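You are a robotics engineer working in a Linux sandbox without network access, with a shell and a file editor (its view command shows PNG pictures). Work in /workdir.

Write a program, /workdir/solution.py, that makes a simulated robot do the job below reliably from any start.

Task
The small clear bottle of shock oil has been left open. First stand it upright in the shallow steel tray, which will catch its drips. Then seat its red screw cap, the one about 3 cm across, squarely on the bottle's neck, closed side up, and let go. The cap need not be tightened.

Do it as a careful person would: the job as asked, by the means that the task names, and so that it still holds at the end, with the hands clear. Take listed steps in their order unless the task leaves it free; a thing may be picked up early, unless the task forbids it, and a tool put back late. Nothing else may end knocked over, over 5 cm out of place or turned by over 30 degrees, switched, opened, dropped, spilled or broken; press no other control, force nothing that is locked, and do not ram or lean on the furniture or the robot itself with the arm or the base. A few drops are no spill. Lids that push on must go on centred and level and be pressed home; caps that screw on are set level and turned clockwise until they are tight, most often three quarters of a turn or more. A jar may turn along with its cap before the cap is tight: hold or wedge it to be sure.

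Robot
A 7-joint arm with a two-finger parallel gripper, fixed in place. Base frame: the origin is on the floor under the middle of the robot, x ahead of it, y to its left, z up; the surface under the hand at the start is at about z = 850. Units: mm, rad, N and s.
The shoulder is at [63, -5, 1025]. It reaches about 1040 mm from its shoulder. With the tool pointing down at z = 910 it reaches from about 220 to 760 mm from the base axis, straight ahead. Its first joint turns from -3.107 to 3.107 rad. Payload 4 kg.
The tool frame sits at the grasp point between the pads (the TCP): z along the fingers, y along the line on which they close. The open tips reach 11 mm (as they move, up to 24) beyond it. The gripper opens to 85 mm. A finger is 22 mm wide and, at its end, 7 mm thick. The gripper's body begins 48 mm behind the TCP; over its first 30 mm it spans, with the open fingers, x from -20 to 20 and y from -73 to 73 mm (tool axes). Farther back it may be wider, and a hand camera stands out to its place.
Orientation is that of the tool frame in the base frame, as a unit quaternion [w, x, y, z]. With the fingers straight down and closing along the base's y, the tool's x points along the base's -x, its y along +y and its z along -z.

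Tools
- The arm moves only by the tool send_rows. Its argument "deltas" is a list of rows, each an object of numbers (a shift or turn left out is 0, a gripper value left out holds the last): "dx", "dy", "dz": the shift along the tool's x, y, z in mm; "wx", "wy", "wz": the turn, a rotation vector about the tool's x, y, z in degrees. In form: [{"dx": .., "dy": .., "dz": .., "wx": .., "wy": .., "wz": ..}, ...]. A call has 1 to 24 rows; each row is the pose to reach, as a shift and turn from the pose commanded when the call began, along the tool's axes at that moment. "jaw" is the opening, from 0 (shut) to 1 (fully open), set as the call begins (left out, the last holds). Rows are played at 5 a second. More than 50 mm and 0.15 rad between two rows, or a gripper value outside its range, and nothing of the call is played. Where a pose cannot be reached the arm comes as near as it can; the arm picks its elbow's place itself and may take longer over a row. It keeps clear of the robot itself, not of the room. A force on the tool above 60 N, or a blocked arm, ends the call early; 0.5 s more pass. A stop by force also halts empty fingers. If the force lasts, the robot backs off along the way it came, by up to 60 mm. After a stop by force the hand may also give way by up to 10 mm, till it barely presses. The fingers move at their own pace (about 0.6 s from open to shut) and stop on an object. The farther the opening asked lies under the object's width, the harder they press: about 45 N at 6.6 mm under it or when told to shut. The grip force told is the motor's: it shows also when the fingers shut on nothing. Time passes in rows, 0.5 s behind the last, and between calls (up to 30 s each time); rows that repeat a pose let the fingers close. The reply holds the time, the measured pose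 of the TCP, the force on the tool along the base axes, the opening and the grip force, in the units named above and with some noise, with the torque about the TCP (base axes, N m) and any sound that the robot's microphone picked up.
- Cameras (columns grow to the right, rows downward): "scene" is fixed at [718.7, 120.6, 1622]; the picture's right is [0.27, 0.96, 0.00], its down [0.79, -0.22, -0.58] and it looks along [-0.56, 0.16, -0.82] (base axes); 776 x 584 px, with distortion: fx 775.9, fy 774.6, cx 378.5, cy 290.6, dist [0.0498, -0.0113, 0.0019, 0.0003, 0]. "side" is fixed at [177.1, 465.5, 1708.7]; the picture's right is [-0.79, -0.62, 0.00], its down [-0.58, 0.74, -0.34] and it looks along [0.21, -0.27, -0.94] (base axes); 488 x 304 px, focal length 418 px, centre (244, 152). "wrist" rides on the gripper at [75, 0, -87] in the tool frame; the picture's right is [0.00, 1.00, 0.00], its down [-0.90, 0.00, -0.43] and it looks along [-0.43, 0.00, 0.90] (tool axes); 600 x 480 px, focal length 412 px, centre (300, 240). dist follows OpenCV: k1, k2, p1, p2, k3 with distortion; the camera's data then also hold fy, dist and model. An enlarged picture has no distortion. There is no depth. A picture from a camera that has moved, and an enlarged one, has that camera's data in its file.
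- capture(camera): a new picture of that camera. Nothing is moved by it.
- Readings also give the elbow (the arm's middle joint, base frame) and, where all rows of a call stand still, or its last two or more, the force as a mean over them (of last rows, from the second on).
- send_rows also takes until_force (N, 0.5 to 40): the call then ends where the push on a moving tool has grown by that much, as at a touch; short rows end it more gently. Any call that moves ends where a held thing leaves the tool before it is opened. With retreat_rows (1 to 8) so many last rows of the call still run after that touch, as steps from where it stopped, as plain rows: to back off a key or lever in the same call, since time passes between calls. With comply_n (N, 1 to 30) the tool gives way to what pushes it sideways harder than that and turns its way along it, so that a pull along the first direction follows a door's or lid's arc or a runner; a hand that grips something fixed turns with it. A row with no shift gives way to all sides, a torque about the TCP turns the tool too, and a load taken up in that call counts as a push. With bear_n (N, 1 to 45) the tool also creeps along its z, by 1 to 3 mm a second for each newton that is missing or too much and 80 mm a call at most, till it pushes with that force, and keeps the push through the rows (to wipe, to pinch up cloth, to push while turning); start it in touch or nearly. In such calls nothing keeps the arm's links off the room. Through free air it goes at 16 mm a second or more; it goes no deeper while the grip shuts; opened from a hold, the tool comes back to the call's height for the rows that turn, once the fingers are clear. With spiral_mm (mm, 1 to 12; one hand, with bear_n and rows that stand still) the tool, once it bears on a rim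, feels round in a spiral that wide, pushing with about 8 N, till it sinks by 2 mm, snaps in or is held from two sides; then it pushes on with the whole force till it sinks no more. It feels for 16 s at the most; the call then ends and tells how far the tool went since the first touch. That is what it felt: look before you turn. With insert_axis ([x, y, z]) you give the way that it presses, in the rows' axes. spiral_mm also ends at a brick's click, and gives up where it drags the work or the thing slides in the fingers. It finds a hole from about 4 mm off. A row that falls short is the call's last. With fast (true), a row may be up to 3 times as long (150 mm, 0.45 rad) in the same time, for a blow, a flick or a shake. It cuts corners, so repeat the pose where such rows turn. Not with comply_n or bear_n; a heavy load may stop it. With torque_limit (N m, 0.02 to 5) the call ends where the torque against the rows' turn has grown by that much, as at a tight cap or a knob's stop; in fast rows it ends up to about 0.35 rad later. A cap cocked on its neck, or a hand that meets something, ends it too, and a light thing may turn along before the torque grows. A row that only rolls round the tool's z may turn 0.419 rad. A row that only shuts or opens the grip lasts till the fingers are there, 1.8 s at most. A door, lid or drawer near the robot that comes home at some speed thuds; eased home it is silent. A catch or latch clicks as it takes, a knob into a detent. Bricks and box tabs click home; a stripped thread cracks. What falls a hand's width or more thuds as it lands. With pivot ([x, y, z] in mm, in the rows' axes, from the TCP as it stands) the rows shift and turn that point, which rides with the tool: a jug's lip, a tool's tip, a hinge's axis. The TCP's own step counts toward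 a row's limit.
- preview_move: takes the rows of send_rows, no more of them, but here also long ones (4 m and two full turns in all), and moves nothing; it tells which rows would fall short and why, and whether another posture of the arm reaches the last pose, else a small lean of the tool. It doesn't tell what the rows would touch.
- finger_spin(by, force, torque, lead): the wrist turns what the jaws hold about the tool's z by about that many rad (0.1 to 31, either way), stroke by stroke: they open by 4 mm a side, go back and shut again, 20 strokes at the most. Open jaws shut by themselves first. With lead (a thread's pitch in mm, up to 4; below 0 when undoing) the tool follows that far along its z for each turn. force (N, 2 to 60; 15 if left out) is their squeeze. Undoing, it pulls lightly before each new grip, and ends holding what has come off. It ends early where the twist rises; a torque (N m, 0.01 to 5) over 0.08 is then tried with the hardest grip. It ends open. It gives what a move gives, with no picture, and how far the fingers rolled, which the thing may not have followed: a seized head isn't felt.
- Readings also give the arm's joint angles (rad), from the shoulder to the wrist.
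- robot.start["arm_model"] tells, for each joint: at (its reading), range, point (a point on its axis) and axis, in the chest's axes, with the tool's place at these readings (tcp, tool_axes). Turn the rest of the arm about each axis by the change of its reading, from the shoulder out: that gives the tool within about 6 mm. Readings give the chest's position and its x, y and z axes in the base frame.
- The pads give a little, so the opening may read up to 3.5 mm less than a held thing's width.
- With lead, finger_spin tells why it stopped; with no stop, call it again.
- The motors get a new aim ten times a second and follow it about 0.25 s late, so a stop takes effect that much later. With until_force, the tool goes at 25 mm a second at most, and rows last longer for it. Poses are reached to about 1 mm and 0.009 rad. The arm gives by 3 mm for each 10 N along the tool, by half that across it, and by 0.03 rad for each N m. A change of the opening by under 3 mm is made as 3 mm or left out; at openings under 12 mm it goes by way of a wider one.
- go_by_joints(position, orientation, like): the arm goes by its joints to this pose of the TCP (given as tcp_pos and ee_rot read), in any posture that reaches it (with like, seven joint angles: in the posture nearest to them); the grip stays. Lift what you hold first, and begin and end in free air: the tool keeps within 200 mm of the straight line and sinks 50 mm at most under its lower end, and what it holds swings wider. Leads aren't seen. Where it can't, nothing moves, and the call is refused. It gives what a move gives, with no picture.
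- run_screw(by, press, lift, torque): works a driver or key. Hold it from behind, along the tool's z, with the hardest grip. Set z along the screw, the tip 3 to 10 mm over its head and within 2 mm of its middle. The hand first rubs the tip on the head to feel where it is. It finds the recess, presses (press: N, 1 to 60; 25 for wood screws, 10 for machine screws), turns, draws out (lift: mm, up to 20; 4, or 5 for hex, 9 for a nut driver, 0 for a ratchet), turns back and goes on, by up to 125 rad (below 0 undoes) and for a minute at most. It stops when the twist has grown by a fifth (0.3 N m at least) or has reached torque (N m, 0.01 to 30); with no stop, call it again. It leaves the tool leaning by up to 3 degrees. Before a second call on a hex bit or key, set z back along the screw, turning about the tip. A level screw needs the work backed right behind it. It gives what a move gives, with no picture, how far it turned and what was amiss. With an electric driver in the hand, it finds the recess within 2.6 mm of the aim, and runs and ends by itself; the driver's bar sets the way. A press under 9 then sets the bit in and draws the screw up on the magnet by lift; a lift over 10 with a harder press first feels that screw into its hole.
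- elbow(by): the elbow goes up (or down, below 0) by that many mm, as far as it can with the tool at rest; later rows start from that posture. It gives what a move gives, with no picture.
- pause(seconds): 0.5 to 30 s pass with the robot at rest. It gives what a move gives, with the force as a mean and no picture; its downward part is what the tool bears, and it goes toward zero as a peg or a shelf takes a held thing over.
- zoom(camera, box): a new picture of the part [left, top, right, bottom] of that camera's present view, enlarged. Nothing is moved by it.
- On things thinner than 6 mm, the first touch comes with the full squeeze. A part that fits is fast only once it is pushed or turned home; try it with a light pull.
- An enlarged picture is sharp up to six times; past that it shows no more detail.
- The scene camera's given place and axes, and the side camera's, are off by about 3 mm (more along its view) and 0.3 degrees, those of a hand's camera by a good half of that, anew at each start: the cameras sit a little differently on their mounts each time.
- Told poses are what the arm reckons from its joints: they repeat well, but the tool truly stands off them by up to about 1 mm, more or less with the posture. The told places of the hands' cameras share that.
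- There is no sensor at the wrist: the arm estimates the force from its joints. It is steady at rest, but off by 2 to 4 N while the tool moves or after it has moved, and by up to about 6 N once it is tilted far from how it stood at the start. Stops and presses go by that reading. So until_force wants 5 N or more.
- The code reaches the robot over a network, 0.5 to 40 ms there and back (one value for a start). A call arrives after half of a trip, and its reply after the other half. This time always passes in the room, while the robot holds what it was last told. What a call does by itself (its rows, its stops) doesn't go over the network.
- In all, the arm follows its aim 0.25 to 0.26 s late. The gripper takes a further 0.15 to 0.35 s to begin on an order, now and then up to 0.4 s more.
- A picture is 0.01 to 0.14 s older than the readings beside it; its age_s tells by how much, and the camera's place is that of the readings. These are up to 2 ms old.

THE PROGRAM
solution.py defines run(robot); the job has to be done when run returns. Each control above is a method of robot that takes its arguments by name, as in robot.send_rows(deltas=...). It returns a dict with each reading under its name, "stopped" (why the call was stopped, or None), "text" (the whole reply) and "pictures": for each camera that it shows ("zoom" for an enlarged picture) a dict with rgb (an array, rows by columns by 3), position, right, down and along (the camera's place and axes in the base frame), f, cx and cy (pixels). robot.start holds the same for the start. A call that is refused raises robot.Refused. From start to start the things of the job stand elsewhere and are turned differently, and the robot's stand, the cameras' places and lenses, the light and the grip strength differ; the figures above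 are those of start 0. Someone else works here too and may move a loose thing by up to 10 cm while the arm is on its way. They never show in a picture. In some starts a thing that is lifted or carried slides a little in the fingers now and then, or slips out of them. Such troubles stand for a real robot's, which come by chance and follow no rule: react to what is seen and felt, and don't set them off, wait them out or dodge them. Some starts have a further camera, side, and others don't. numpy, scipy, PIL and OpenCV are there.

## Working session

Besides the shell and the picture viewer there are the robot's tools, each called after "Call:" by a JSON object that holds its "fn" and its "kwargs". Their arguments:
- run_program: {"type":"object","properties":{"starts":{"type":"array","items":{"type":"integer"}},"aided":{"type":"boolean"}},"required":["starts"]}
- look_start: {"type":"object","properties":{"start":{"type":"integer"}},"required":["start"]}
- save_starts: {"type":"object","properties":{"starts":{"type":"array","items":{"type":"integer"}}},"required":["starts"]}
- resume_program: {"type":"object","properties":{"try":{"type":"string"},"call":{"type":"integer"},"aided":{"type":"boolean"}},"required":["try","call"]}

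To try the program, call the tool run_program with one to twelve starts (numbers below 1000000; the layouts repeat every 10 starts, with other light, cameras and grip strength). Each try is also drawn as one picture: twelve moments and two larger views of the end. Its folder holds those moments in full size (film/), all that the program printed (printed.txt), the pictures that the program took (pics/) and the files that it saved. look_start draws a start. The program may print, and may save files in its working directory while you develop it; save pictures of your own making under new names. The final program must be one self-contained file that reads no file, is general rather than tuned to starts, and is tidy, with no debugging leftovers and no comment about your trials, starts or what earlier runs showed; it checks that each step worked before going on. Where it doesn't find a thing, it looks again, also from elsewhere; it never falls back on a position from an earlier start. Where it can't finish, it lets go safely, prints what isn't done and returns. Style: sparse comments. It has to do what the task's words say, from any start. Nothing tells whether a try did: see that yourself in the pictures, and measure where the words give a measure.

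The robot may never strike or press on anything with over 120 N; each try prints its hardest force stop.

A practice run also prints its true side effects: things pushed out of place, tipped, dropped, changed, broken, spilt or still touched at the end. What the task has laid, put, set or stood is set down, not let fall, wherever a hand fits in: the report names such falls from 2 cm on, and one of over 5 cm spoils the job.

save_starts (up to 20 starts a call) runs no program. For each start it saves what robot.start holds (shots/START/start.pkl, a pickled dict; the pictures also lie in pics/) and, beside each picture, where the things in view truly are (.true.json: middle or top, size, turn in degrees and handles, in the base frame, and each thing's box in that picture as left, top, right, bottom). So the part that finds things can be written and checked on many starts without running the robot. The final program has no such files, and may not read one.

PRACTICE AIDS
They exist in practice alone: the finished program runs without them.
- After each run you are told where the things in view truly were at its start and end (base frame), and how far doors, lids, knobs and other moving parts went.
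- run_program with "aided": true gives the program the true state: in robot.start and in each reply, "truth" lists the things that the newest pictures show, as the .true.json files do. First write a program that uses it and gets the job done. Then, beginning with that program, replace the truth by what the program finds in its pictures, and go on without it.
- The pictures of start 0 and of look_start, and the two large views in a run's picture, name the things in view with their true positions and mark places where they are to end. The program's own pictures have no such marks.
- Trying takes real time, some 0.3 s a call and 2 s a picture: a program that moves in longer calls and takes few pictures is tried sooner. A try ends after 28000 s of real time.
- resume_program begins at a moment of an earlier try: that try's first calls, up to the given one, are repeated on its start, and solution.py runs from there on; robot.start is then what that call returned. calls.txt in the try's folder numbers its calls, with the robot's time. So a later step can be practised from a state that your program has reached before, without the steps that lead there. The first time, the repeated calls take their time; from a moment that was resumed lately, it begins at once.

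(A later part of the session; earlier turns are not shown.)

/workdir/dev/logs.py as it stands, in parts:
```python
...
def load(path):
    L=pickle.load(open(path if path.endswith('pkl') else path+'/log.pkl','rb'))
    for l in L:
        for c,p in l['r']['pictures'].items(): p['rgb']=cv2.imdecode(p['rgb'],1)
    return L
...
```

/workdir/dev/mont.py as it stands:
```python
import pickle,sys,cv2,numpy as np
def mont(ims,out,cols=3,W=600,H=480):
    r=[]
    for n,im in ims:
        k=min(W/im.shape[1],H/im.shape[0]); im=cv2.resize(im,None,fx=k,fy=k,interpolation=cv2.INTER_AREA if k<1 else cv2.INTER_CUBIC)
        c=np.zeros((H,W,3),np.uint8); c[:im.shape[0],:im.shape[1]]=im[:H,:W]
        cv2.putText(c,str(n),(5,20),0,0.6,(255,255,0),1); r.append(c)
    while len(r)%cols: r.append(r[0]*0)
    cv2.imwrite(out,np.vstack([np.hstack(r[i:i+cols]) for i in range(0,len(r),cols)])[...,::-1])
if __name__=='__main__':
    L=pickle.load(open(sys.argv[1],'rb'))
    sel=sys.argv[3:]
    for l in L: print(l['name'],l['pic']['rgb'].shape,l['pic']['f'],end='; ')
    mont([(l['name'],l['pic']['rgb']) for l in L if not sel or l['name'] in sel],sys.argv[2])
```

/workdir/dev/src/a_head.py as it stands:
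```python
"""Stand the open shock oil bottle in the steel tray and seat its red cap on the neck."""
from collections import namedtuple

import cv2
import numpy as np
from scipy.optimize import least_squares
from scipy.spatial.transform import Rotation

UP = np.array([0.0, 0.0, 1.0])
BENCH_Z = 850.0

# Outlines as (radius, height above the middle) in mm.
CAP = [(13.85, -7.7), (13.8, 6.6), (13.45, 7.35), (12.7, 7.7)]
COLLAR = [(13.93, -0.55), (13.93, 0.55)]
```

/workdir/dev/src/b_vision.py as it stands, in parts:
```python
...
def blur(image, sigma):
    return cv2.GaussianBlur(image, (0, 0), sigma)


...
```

View /workdir/dev/a.png

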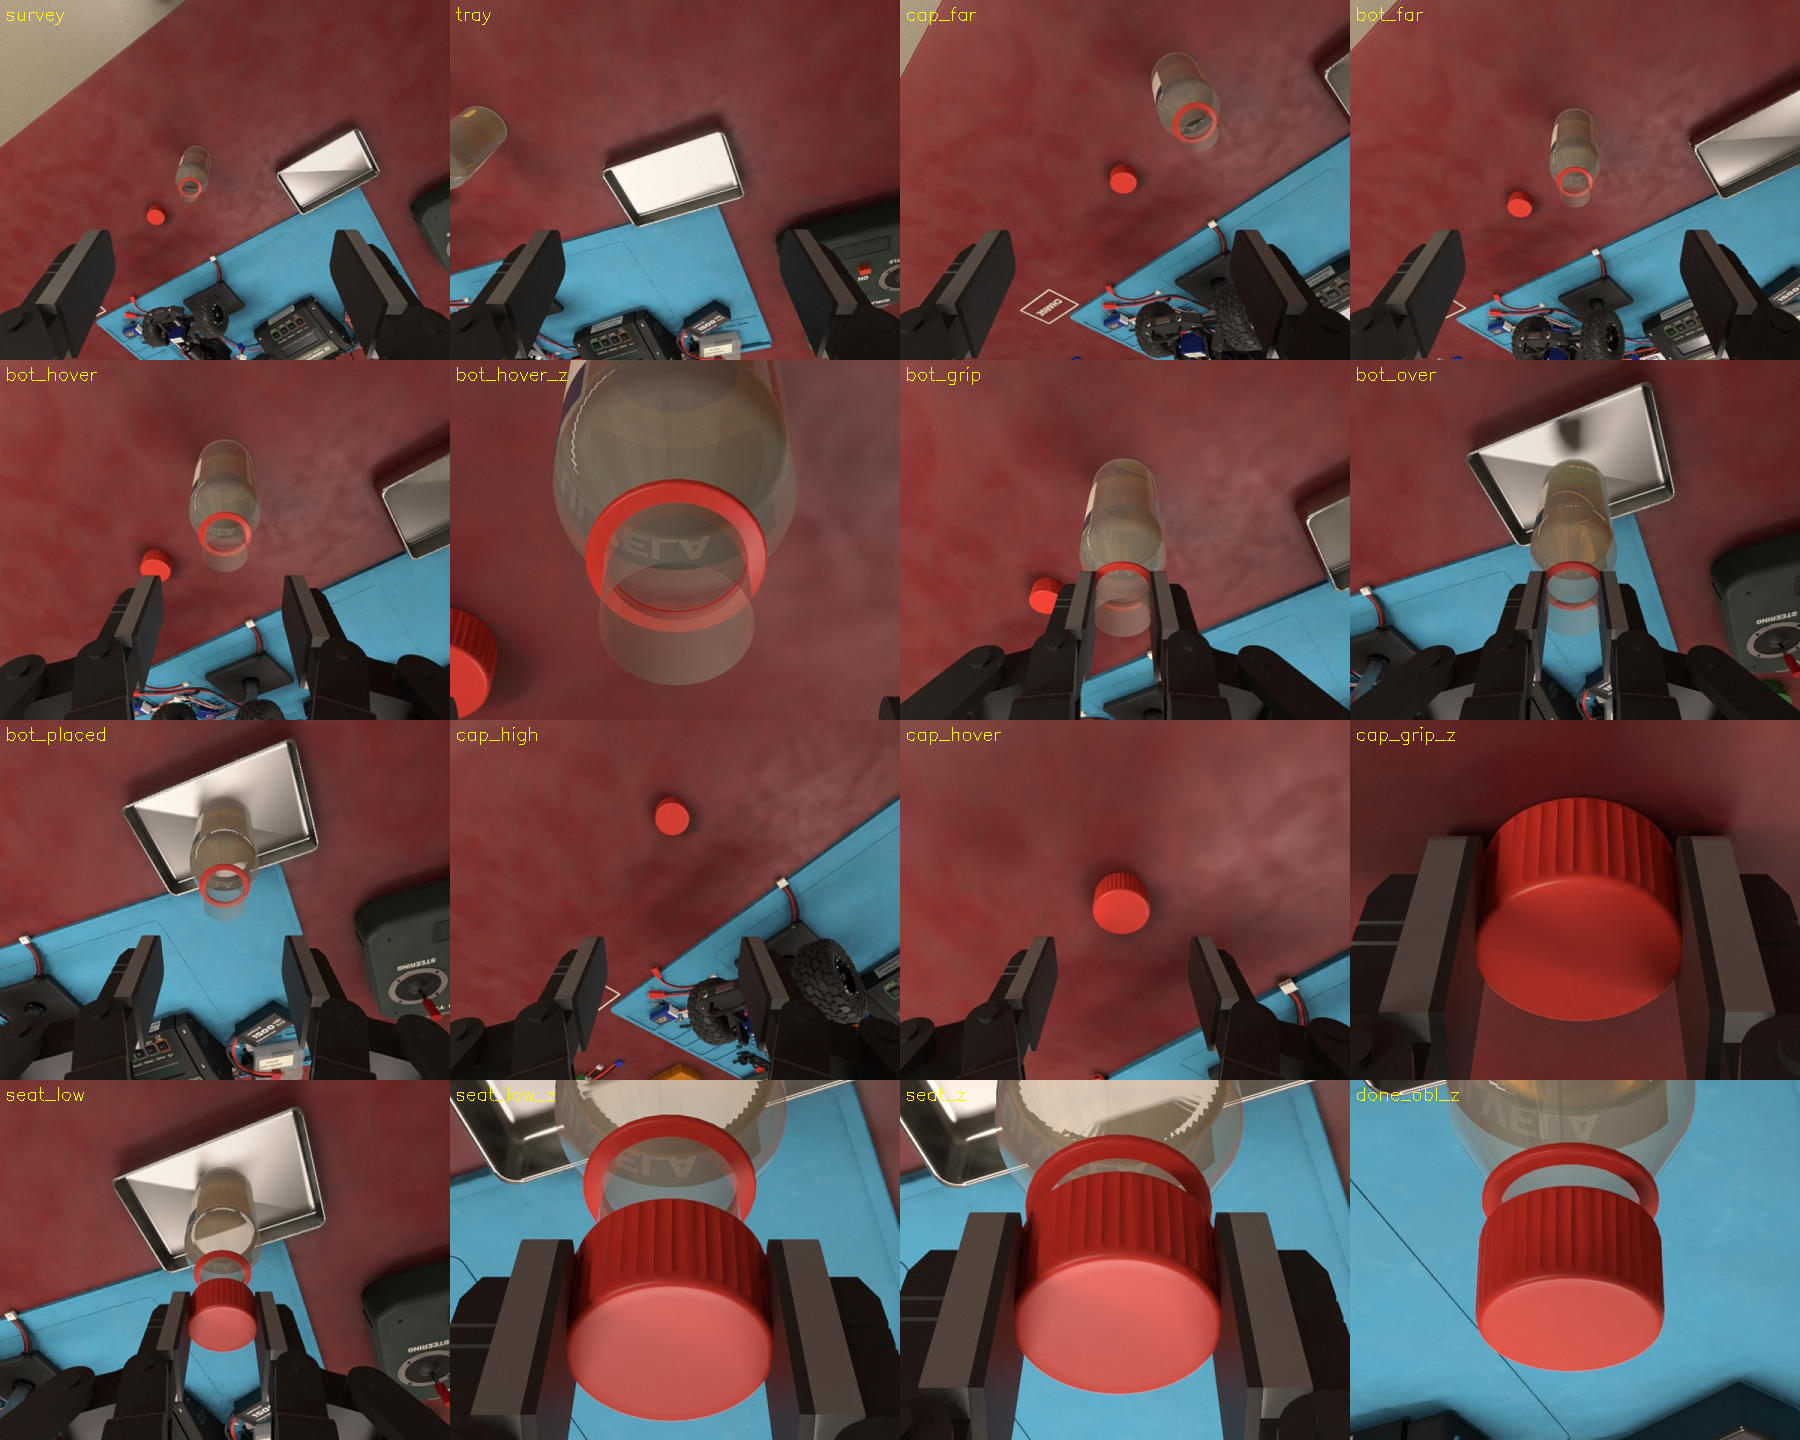

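```bash
cd /workdir; cat > dev/t_x.py <<'E'
import pickle,numpy as np
np.set_printoptions(precision=1,suppress=True,linewidth=200)
for s in range(0,12):
    d=pickle.load(open(f'shots/{s}/start.pkl','rb'))
    m=d['arm_model']
    if s==0: print([k for k in d]); print(m); print({k:v for k,v in d['pictures']['wrist'].items() if k!='rgb'})
    print(s,d['chest position'],d['chest axes'][0],d['tcp_pos'],d['joint angles'],list(d['pictures']),d['pictures']['wrist']['f'])
E
python dev/t_x.py
cat > dev/t_bare.py <<'E'
exec(open('dev/t_fit.py').read().split("if __name__")[0])
from mont import mont
def bare(rgb):
    soft = np.log(blur(rgb, 1.5) + 12)
    red, green, blue = np.moveaxis(soft, -1, 0)
    rough = blur(abs(green - blur(green, 3.0)), 3.0)
    return (rough < 0.035) & ((red - green > 0.25) | (green > np.log(75)))
ims=[]
for d in sys.argv[1:]:
    L=load(d)
    for l in L:
        for c,p in l['r']['pictures'].items():
            if l['tag'] in ('survey','scene') or (l['call']=='start' and c=='side') or (l['tag']=='cap_far' and c=='wrist'):
                im=p['rgb'].copy(); m=bare(im.astype(np.float32)); im[~m]=im[~m]//2+np.array([0,110,0],np.uint8); ims.append((d[-7:]+c,im))
mont(ims[:16],'dev/a.png',4,450,340)
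E
python dev/t_bare.py runs/009_start1 runs/009_start3 runs/010_start5 runs/010_start9 runs/010_start12
```

```text
['stopped', 'text', 'clock', 'tcp_pos', 'ee_rot', 'force', 'moment', 'gripper_width', 'gripper_force', 'joint angles', 'elbow', 'chest position', 'chest axes', 'pictures', 'arm_model']
{'at': [0.54, 0.23667, -0.14539, 1.298, 0.03334, 1.60867, 2.46214], 'range': [[-3.05433, 3.05433], [-2.19911, 2.19911], [-3.05433, 3.05433], [0.03491, 2.53073], [-3.05433, 3.05433], [-2.04204, 2.04204], [-3.05433, 3.05433]], 'point': [[60.0, 0.0, -128.4], [62.8, -4.6, 0.0], [108.3, 15.3, 204.5], [146.6, 45.6, 409.3], [304.5, 181.5, 417.5], [386.7, 248.2, 421.6], [386.6, 248.5, 254.1]], 'axis': [[0.0, 0.0, 1.0], [-0.5142, 0.8577, 0.0], [-0.201, -0.1205, -0.9721], [-0.6296, 0.7762, 0.034], [-0.7769, -0.6285, -0.0385], [-0.629, 0.7774, 0.0006], [-0.0001, -0.0009, 1.0]], 'slides': [False, False, False, False, False, False, False], 'tcp': [386.6, 248.6, 112.1], 'tool_axes': [[-1.0, -0.0007, -0.0001], [-0.0007, 1.0, 0.0009], [0.0001, 0.0009, -1.0]]}
{'position': array([ 312.2,  248.2, 1224.3]), 'right': array([-0.,  1.,  0.]), 'down': array([0.9, 0. , 0.4]), 'along': array([ 0.4,  0. , -0.9]), 'f': 412.4, 'cx': 300.0, 'cy': 240.0, 'age_s': 0.055}
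0 [-0.1, 0.1, 1024.8] [1.0, 0.0004, 0.0] [386.5, 248.8, 1136.9] [0.539, 0.237, -0.145, 1.299, 0.033, 1.609, 2.463] ['scene', 'wrist', 'side'] 412.4
1 [0.0, -0.0, 1024.8] [1.0, 0.0004, 0.0] [62.8, 370.6, 1119.3] [1.557, 0.134, -0.003, 1.477, 0.002, 1.531, 1.583] ['scene', 'wrist', 'side'] 412.4
2 [-0.1, 0.1, 1024.8] [1.0, 0.0004, 0.0] [358.1, 115.1, 1157.7] [0.143, 0.021, -0.225, 1.482, 0.005, 1.639, 2.773] ['scene', 'wrist', 'side'] 412.4
3 [-0.0, -0.0, 1025.0] [1.0, 0.0, 0.0] [352.9, -130.0, 1177.9] [-0.265, 0.017, 0.161, 1.419, -0.003, 1.705, -2.716] ['scene', 'wrist', 'side'] 412.4
4 [-0.0, -0.1, 1024.9] [1.0, 0.0, 0.0] [288.7, 318.0, 1131.0] [0.953, 0.185, 0.01, 1.381, -0.002, 1.578, 2.199] ['scene', 'wrist', 'side'] 412.4
5 [-0.0, 0.0, 1024.7] [1.0, 0.0004, 0.0] [216.8, 307.9, 1165.4] [1.121, 0.075, 0.028, 1.398, -0.003, 1.665, 2.049] ['scene', 'wrist', 'side'] 412.4
6 [0.1, 0.1, 1024.8] [1.0, 0.0004, 0.0] [463.0, 235.9, 1134.7] [0.325, 0.398, -0.342, 1.1, 0.131, 1.665, 2.512] ['scene', 'wrist', 'side'] 412.4
7 [0.0, -0.0, 1024.9] [1.0, 0.0004, 0.0] [470.9, 234.6, 1120.3] [0.305, 0.414, -0.36, 1.122, 0.141, 1.628, 2.513] ['scene', 'wrist', 'side'] 412.4
8 [0.0, 0.1, 1024.9] [1.0, 0.0004, 0.0] [92.3, 410.5, 1116.1] [1.597, 0.23, 0.145, 1.368, -0.035, 1.545, 1.688] ['scene', 'wrist', 'side'] 412.4
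9 [0.1, -0.2, 1024.9] [1.0, 0.0, 0.0] [343.1, 248.2, 1081.8] [0.559, 0.166, -0.19, 1.564, 0.031, 1.415, 2.391] ['scene', 'wrist', 'side'] 412.4
10 [-0.1, 0.1, 1025.0] [1.0, 0.0004, 0.0] [372.9, 51.4, 1190.6] [2.065, -0.456, 1.229, 1.405, 0.449, 1.868, 2.41] ['scene', 'wrist', 'side'] 412.4
11 [0.0, -0.1, 1024.9] [1.0, 0.0004, 0.0] [294.4, 234.4, 1183.8] [0.787, 0.049, 0.007, 1.368, 0.0, 1.723, 2.363] ['scene', 'wrist', 'side'] 412.4
```

View /workdir/dev/a.png

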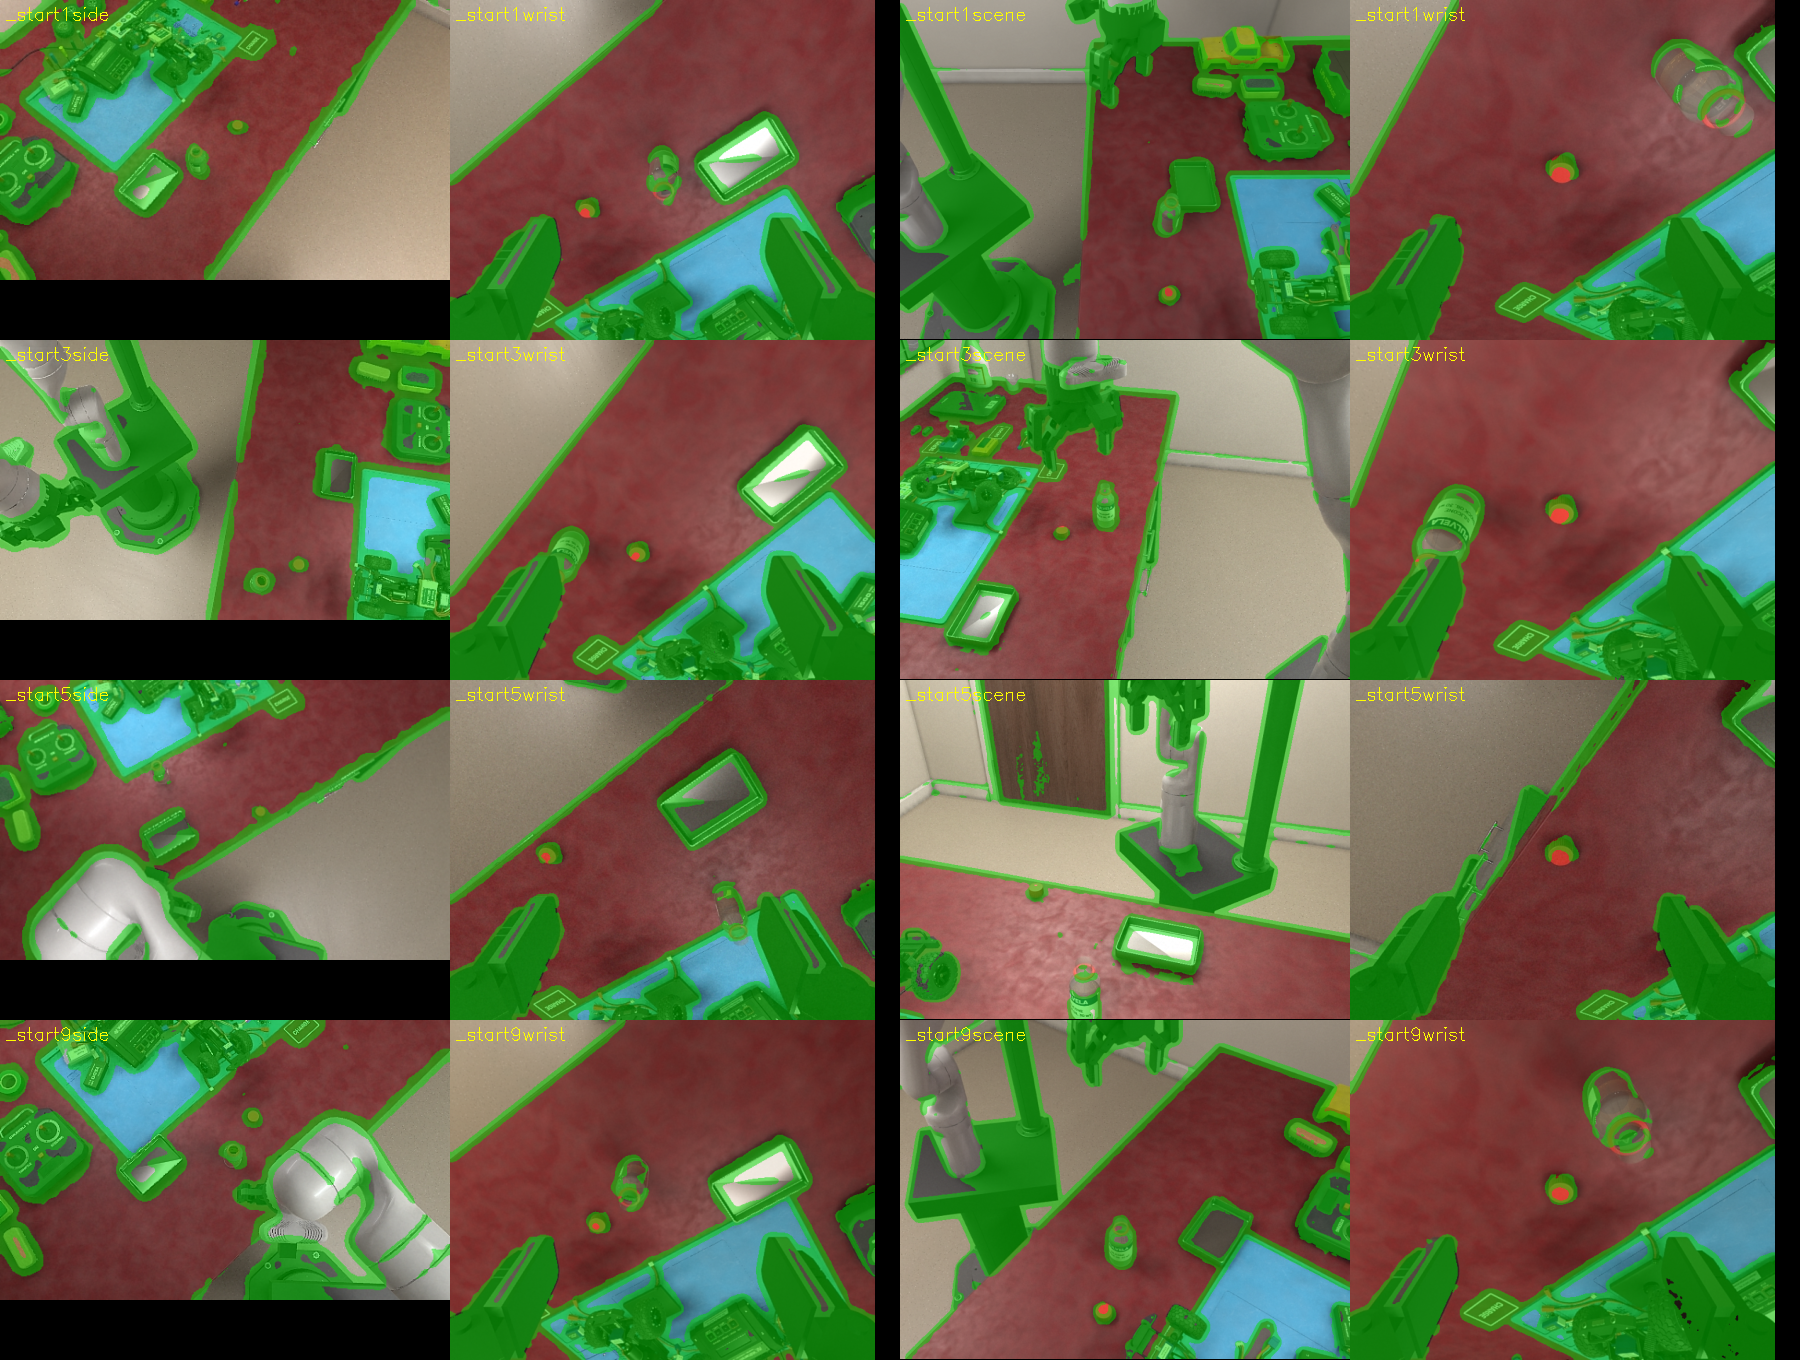

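```bash
cd /workdir; cat > dev/src/a_head.py <<'E'
"""Stand the open shock oil bottle in the steel tray, then seat its red cap on the neck.

Lengths are in mm and in the base frame. A hand pose is (x, y, z, yaw, lean): the point between
the finger tips, the way that the hand camera faces and how far the fingers tip that way, in degrees.
"""
from collections import deque, namedtuple

import cv2
import numpy as np
from scipy.optimize import least_squares
from scipy.spatial.transform import Rotation

UP = np.array([0.0, 0.0, 1.0])
BENCH_Z = 850.0

# Turned shapes as (radius, height above the middle).
CAP = [(13.9, -7.7), (13.75, 6.7), (13.45, 7.4), (12.75, 7.7)]
COLLAR = [(13.93, -0.55), (13.93, 0.55)]
CAP_HALF_HEIGHT = 7.7
COLLAR_HEIGHT = 94.0      # the bottle's red collar, above its foot
BOTTLE_RADIUS, NECK_WIDTH, NECK_HEIGHT = 21.0, 22.0, 19.0
CAP_SEATED, CAP_ON_RIM = 16.1, 25.4      # the cap's middle above the collar
TRAY_HALF, TRAY_RIM, TRAY_FLOOR = np.array([65.0, 42.5]), 20.0, 2.0

PINCH = 19.0              # from the TCP to the point between the finger tips
TRAVEL = 240.0            # height above the bench of the empty hand
WRIST_BACK, WRIST_REACH = 328.0, 680.0
TURNS = np.arange(-30.0, -331.0, -15.0)      # yaws, against the bearing, that the last joint allows
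LEANS = (10.0, 20.0, 30.0)

Sighting = namedtuple("Sighting", "centre axis score")


class Setback(Exception):
    """A step did not work; the job can be taken up again after a new look."""


class GiveUp(Exception):
    """The job cannot be finished."""


def unit(vector):
    return vector / max(np.linalg.norm(vector), 1e-9)


def apart(a, b):
    """Level distance."""
    return np.linalg.norm(np.asarray(a)[..., :2] - np.asarray(b)[..., :2], axis=-1)


def at_height(place, z):
    """A point or pose, brought to another height."""
    return np.array([place[0], place[1], z, *place[3:]])


def shifted(place, shift):
    return np.array([*(place[:3] + shift), *place[3:]])


def heading(yaw):
    return np.array([np.cos(np.radians(yaw)), np.sin(np.radians(yaw)), 0.0])


E
cat > dev/src/b_vision.py <<'E'
# ---------------------------------------------------------------- pictures

class View:
    """A picture with its camera; `blind` marks the pixels that are to be left out."""

    def __init__(self, picture):
        self.rgb = picture["rgb"].astype(np.float32)
        self.size = np.array(self.rgb.shape[1::-1])
        self.origin = np.array(picture["position"], float)
        self.axes = np.array([picture[k] for k in ("right", "down", "along")], float)
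        self.focal = np.array([picture["f"], picture.get("fy", picture["f"])])
        self.centre = np.array([picture["cx"], picture["cy"]]) - 0.5
        self.dist = picture.get("dist")
        self.blind = np.zeros(self.rgb.shape[:2], np.uint8)

    def project(self, points):
        local = (np.asarray(points) - self.origin) @ self.axes.T
        depth = np.maximum(local[..., 2], 1e-3)
        x, y = (np.clip(local[..., i] / depth, -20, 20) for i in (0, 1))
        if self.dist is not None:
            k1, k2, p1, p2, k3 = self.dist[:5]
            rr = np.minimum(x * x + y * y, 1.0)
            gain = 1 + rr * (k1 + rr * (k2 + rr * k3))
            x, y = (x * gain + 2 * p1 * x * y + p2 * (rr + 2 * x * x),
                    y * gain + 2 * p2 * x * y + p1 * (rr + 2 * y * y))
        return np.stack([x, y], -1) * self.focal + self.centre

    def scale(self, point):
        """Pixels per mm at a point."""
        return self.focal[0] / max((point - self.origin) @ self.axes[2], 1.0)

    def hide(self, *bodies):
        for points in bodies:
            hull = cv2.convexHull(np.round(self.project(points)).astype(np.int32))
            cv2.fillConvexPoly(self.blind, hull, 1)
        return self

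    def sample(self, image, pixels, outside=0):
        return cv2.remap(image, np.asarray(pixels, np.float32), None, cv2.INTER_LINEAR, borderValue=outside)

    def sees(self, pixels):
        return self.sample(self.blind, pixels, outside=1) == 0

    def from_above(self, middle, half, step):
        """The picture laid onto the level plane through `middle`: places, colours, validity."""
        ticks = np.arange(-half, half + step / 2, step)
        x, y = np.meshgrid(ticks, ticks)
        places = np.stack([x, y, 0 * x], -1) + middle
        pixels = self.project(places)
        shrink = step * self.scale(middle)
        rgb = blur(self.rgb, 0.4 * shrink) if 1.5 < shrink < 30 else self.rgb
        return places, self.sample(rgb, pixels), self.sees(pixels)


def blur(image, sigma):
    return cv2.GaussianBlur(image, (0, 0), sigma)


def redness(rgb):
    return rgb[..., 0] - 1.3 * rgb[..., 1]


def emptiness(view):
    """Per pixel: positive where the bench, the mat or the floor shows, negative on things."""
    red, green, blue = np.moveaxis(np.log(blur(view.rgb, 1.5) + 12), -1, 0)
    smooth = blur(abs(green - blur(green, 3.0)), 3.0) < 0.035
    coloured = (red - green > 0.25) | (blue - red > 0.4)
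    vote = np.select([view.blind > 0, smooth & coloured, smooth & (green > np.log(75))], [0, 10, 1], -1)
    return vote.astype(np.float32)


def peaks(places, score, least, spacing, count=3):
    found, score = [], score.copy()
    while len(found) < count and score.max() > least:
        at = np.unravel_index(score.argmax(), score.shape)
        found.append((at, Sighting(places[at], UP, float(score[at]))))
        score[apart(places, places[at]) < spacing] = least
    return found


def around(image, radius, count):
    """The image as read at `count` points on a circle round each pixel."""
    shifts = [np.column_stack([np.eye(2), radius * heading(360 * i / count)[:2]]) for i in range(count)]
    return np.array([cv2.warpAffine(image, s, image.shape[::-1], borderMode=cv2.BORDER_REPLICATE) for s in shifts])


def spot_caps(view, middle, half, step=2.0):
    """Cap-sized patches that are redder than all that surrounds them, best first."""
    places, rgb, valid = view.from_above(middle, half, step)
    red = blur(redness(rgb), 1.5 / step)
    inner = np.concatenate([around(red, 8.5 / step, 8), red[None]])
    inner = (inner.mean(0) + inner.min(0)) / 2
    outer = np.sort(around(red, 23 / step, 16), axis=0)[-3]
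    score = (inner - np.maximum(outer, 0)) / (np.maximum(inner, 0) + 40)
    return [sighting for _, sighting in peaks(places, score * valid, 0.1, 25)]


def spot_collars(view, middle, half, step=1.25):
    """Thin red rings of the collar's size, best first."""
    places, rgb, valid = view.from_above(middle, half, step)
    red = blur(redness(rgb), 0.6 / step)
    ring = around(red, 12.6 / step, 16)
    beside = np.maximum(around(red, 17 / step, 16), around(red, 8 / step, 16))
    contrast = np.clip((ring - np.maximum(beside, 0)) / (np.maximum(ring, 0) + 40), -0.3, 0.4)
    return [sighting for _, sighting in peaks(places, contrast.mean(0) * valid, 0.06, 25)]


def spot_trays(view, middle, half, step=3.0):
    """Grey oblongs of the tray's size on a coloured ground, best first; `axis` is the long side."""
    places, rgb, valid = view.from_above(middle, half, step)
    red, green, blue = np.moveaxis(rgb + 8, -1, 0)
    colour = np.maximum(np.log(red / green) - 0.1, np.log(blue / red) + 0.1)
    grey = np.clip((0.3 - colour) / 0.1, -1, 1).astype(np.float32) * valid
    ticks = np.arange(-int(92 / step), int(92 / step) + 1) * step
    grid = np.stack(np.meshgrid(ticks, ticks), -1)
    axes, scores = [heading(yaw) for yaw in range(0, 180, 5)], []
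    for axis in axes:
        out = beyond_tray(grid, Sighting(np.zeros(3), axis, 0))
        floor = np.clip(0.5 - out / step, 0, 1)
        border = np.clip(0.5 + (10 - out) / step, 0, 1) - floor
        kernel = (floor / floor.sum() - border / border.sum()).astype(np.float32) / 2
        scores.append(cv2.filter2D(grey, -1, kernel, borderType=cv2.BORDER_CONSTANT))
    best = np.argmax(scores, axis=0)
    return [sighting._replace(axis=axes[best[at]]) for at, sighting in peaks(places, np.max(scores, axis=0), 0.4, 80)]


def beyond_tray(points, tray):
    """How far points lie outside the tray's outline; negative inside."""
    sides = np.column_stack([tray.axis[:2], np.cross(UP, tray.axis)[:2]])
    return (abs((points[..., :2] - tray.centre[:2]) @ sides) - TRAY_HALF).max(-1)


def solid(outline, centre, axis=UP, count=120):
    """Points on the circles of a turned shape."""
    first = unit(np.cross(axis, [0.6, 0.7, 0.39]))
    angles = np.arange(count)[:, None] * 2 * np.pi / count
    circle = np.cos(angles) * first + np.sin(angles) * np.cross(axis, first)
    return np.concatenate([centre + radius * circle + height * axis for radius, height in outline])


def red_edges(view, red, points, reach):
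    """Where the red ends, sought within `reach` pixels of the silhouette of `points`."""
    hull = cv2.convexHull(view.project(points).astype(np.float32))[:, 0].astype(float)
    sides = np.roll(hull, -1, 0) - hull
    lengths = np.linalg.norm(sides, axis=1) + 1e-9
    ends = np.cumsum(lengths)
    marks = (np.arange(120) + 0.5) / 120 * ends[-1]
    side = np.searchsorted(ends, marks)
    tangent = sides[side] / lengths[side, None]
    base = hull[side] + tangent * (marks - ends[side] + lengths[side])[:, None]
    normal = tangent[:, ::-1] * [1, -1]
    normal *= np.sign(((base - hull.mean(0)) * normal).sum(1))[:, None]
    offsets = np.arange(-reach - 2, reach + 2.01, 0.5)
    lines = base[:, None] + normal[:, None] * offsets[:, None]
    profile = view.sample(red, lines)
    drop = profile[:, :-6] - profile[:, 6:]
    best = drop[:, 1:-1].argmax(1) + 1
    before, at, after = (drop[np.arange(len(best)), best + i] for i in (-1, 0, 1))
    shift = np.clip(0.25 * (before - after) / np.minimum(before - 2 * at + after, -1e-6), -0.5, 0.5)
    edge = base + normal * (offsets[best + 3] + shift)[:, None]
    seen = view.sees(lines).all(1)
    return edge[seen], normal[seen], at[seen] > 10


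def fit_outline(view, outline, guess, axis=UP, hinge=np.zeros(3), reaches=(4.0, 2.0, 0.8, 0.6)):
    """Lay a shape's silhouette onto the red edges, letting it turn about `hinge`.

    The score is the share of the silhouette that agrees.
    """
    red = blur(16 * (np.sqrt(view.rgb[..., 0] + 4) - 1.14 * np.sqrt(view.rgb[..., 1] + 4)), 1.0)
    scale = view.scale(guess)

    def placed(x):
        return guess + x[:3], Rotation.from_rotvec(hinge * x[3], degrees=True).apply(axis)

    def misfit(x):
        pixels = view.project(solid(outline, *placed(x)))
        return ((normal @ pixels.T).max(1) - (normal * edge).sum(1)) / scale

    best = np.zeros(4)
    for reach in reaches:
        edge, normal, strong = red_edges(view, red, solid(outline, *placed(best)), max(reach * scale, 2.0))
        if strong.sum() < 20:
            return Sighting(guess, axis, 0.0)
        best = least_squares(lambda x: np.append(misfit(x)[strong], 0.005 * x[2:]), best, loss="cauchy",
                             f_scale=reach / 6, x_scale=10.0, max_nfev=15).x
    return Sighting(*placed(best), float(np.mean(strong & (abs(misfit(best)) < max(0.3, 0.8 / scale)))))


E
cat > dev/src/c_arm.py <<'E'
# ---------------------------------------------------------------- arm

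def hand_frame(pose):
    return Rotation.from_euler("ZY", [pose[3], -pose[4]], degrees=True).as_matrix() @ np.diag([-1.0, 1.0, -1.0])


def tcp_of(pose):
    return pose[:3] - PINCH * hand_frame(pose)[:, 2]


def finger_tip(width):
    """How far the tips reach beyond the TCP."""
    return np.interp(width, [0, 28, 50, 85], [24.0, 23.0, 20.5, 11.0])


def hand_underside(width):
    """Points, in tool axes, just clear of the side of the hand that comes down first."""
    half = width / 2
    plates = [(-12, 12, half, half + 9, finger_tip(width)), (-13, 13, half, half + 20, 0),
              (-22, 22, half, half + 34, -22), (-25, 25, 0, 78, -46),
              (-50, 50, 0, 50, -76), (-68, 106, 0, 28, -78)]
    return np.array([(x, side * y, z) for x0, x1, y0, y1, z in plates for side in (-1, 1)
                     for x in np.linspace(x0, x1, int((x1 - x0) / 12) + 2)
                     for y in np.linspace(y0, y1, int((y1 - y0) / 12) + 2)])


class Arm:
    """Straight moves between hand poses; `tcp` and `frame` follow what was last commanded."""

    def __init__(self, robot):
        self.robot, self.state = robot, robot.start
        joints = robot.start["arm_model"]["point"]
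        self.shoulder = np.add(robot.start["chest position"], [joints[0][0], joints[0][1], joints[1][2]])
        self.adopt_measured()

    @property
    def width(self):
        return self.state["gripper_width"]

    @property
    def point(self):
        tcp, frame = self.measured()
        return tcp + PINCH * frame[:, 2]

    def measured(self):
        w, x, y, z = self.state["ee_rot"]
        return np.array(self.state["tcp_pos"], float), Rotation.from_quat([x, y, z, w]).as_matrix()

    def adopt_measured(self):
        self.tcp, self.frame = self.measured()
        yaw = np.degrees(np.arctan2(-self.frame[0, 1], self.frame[1, 1]))
        wound = self.bearing(self.tcp) + np.degrees(self.state["joint angles"][6]) - 180
        yaw += 360 * round((wound - yaw) / 360)
        lean = np.degrees(np.arctan2(-self.frame[2, 0], -self.frame[2, 2]))
        self.pose = np.array([*self.point, yaw, lean])

    def bearing(self, point):
        return np.degrees(np.arctan2(point[1] - self.shoulder[1], point[0] - self.shoulder[0]))

    def reaches(self, pose):
        wrist = pose[:3] - WRIST_BACK * hand_frame(pose)[:, 2]
        return np.linalg.norm(wrist - self.shoulder) < WRIST_REACH and apart(wrist, self.shoulder) > 130

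    def easy_pose(self, point):
        """The usual pose at a point, leaning no more than the reach asks for."""
        poses = [np.array([*point, self.bearing(point) + TURNS[0], lean]) for lean in LEANS]
        return next((pose for pose in poses if self.reaches(pose)), None)

    def fingers(self):
        """Corners of the space that each finger and its links take up."""
        tcp, frame = self.measured()
        half, tip = self.width / 2, finger_tip(self.width) + 0.8
        pad = (12, [(half - 0.3, tip), (half + 14, tip), (half - 0.3, -20), (half + 22, -20)])
        links = (20, [(half - 2, -14), (half + 26, -14), (half - 8, -50), (78, -50)])
        return [tcp + np.array([(x, side * y, z) for x in (-depth, depth) for y, z in corners]) @ frame.T
                for depth, corners in (pad, links) for side in (-1, 1)]

    def unwind(self, pose):
        """Go by the joints into the posture from which all other moves are planned."""
        x, y, z, w = Rotation.from_matrix(hand_frame(pose)).as_quat().tolist()
        bearing = np.radians(self.bearing(pose))
        posture = [bearing, 0.3, 0.0, 1.2, 0.0, 1.6, np.pi + np.radians(pose[3]) - bearing]
        self.state = self.robot.go_by_joints(position=tcp_of(pose).tolist(), orientation=[w, x, y, z],
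                                             like=[float(angle) for angle in posture])
        self.settle()
        self.adopt_measured()

    def settle(self):
        self.state = self.robot.pause(seconds=0.5)

    def jaw(self, width):
        self.state = self.robot.send_rows(deltas=[{"dx": 0.0}] * 2, jaw=width / 85)

    def move(self, goal, step=35.0, touch=None):
        """Go straight to a pose by `step` mm a row; False if a push of `touch` N ended the move."""
        for _ in range(3):
            way = goal - self.pose
            count = int(max(np.linalg.norm(way[:3]) / step, np.linalg.norm(way[3:]) / 7.0)) + 1
            path = [*np.linspace(self.pose, goal, count + 1)[1:], goal]
            for first in range(0, len(path), 24):
                if not self.play(path[first:first + 24], touch):
                    return False
            if np.linalg.norm(self.point - goal[:3]) < 1.5:
                return True
        raise Setback("the arm does not reach its pose")

    def shift(self, shift, **options):
        return self.move(shifted(self.pose, shift), **options)

    def play(self, path, touch):
        rows = []
        for pose in path:
            turn = Rotation.from_matrix(self.frame.T @ hand_frame(pose)).as_rotvec(degrees=True)
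            values = np.append(self.frame.T @ (tcp_of(pose) - self.tcp), turn).tolist()
            rows.append(dict(zip(("dx", "dy", "dz", "wx", "wy", "wz"), values)))
        self.state = self.robot.send_rows(deltas=rows, **({"until_force": touch} if touch else {}))
        stopped = self.state["stopped"]
        self.pose, self.tcp, self.frame = path[-1], tcp_of(path[-1]), hand_frame(path[-1])
        if stopped or np.linalg.norm(self.point - self.pose[:3]) > 1.0:
            self.settle()
        error = self.point - self.pose[:3]
        if stopped or np.linalg.norm(error) > 1.5:
            self.adopt_measured()
        else:
            self.tcp = self.tcp + 0.3 * error
        if stopped and not (touch and "as was asked" in stopped):
            raise Setback(stopped)
        return not stopped


E
grep -h -o "stopped[^\"]\{0,200\}" runs/010_start8/calls.txt | sort | uniq -c | head; python - <<'E'
import pickle,collections,glob
c=collections.Counter()
for f in glob.glob('/workdir/runs/0*/log.pkl'):
    for l in pickle.load(open(f,'rb')):
        if 'r' in l and l['r'].get('stopped'): c[l['r']['stopped']]+=1
for k,v in c.items(): print(v,k)
E
```

```text
13 stopped in row 10: the force on the tool changed by as much as was asked; the commanded pose now lies on the row's line, as far along as the tool got
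9 stopped in row 9: the force on the tool changed by as much as was asked; the commanded pose now lies on the row's line, as far along as the tool got
2 stopped in row 5: the force on the tool changed by as much as was asked; the commanded pose now lies on the row's line, as far along as the tool got
1 stopped in row 6: the held thing left the tool; the commanded pose is now the measured one
1 stopped in row 5: the held thing left the tool; the commanded pose is now the measured one
1 stopped in row 6: the force on the tool changed by as much as was asked; the commanded pose now lies on the row's line, as far along as the tool got
```

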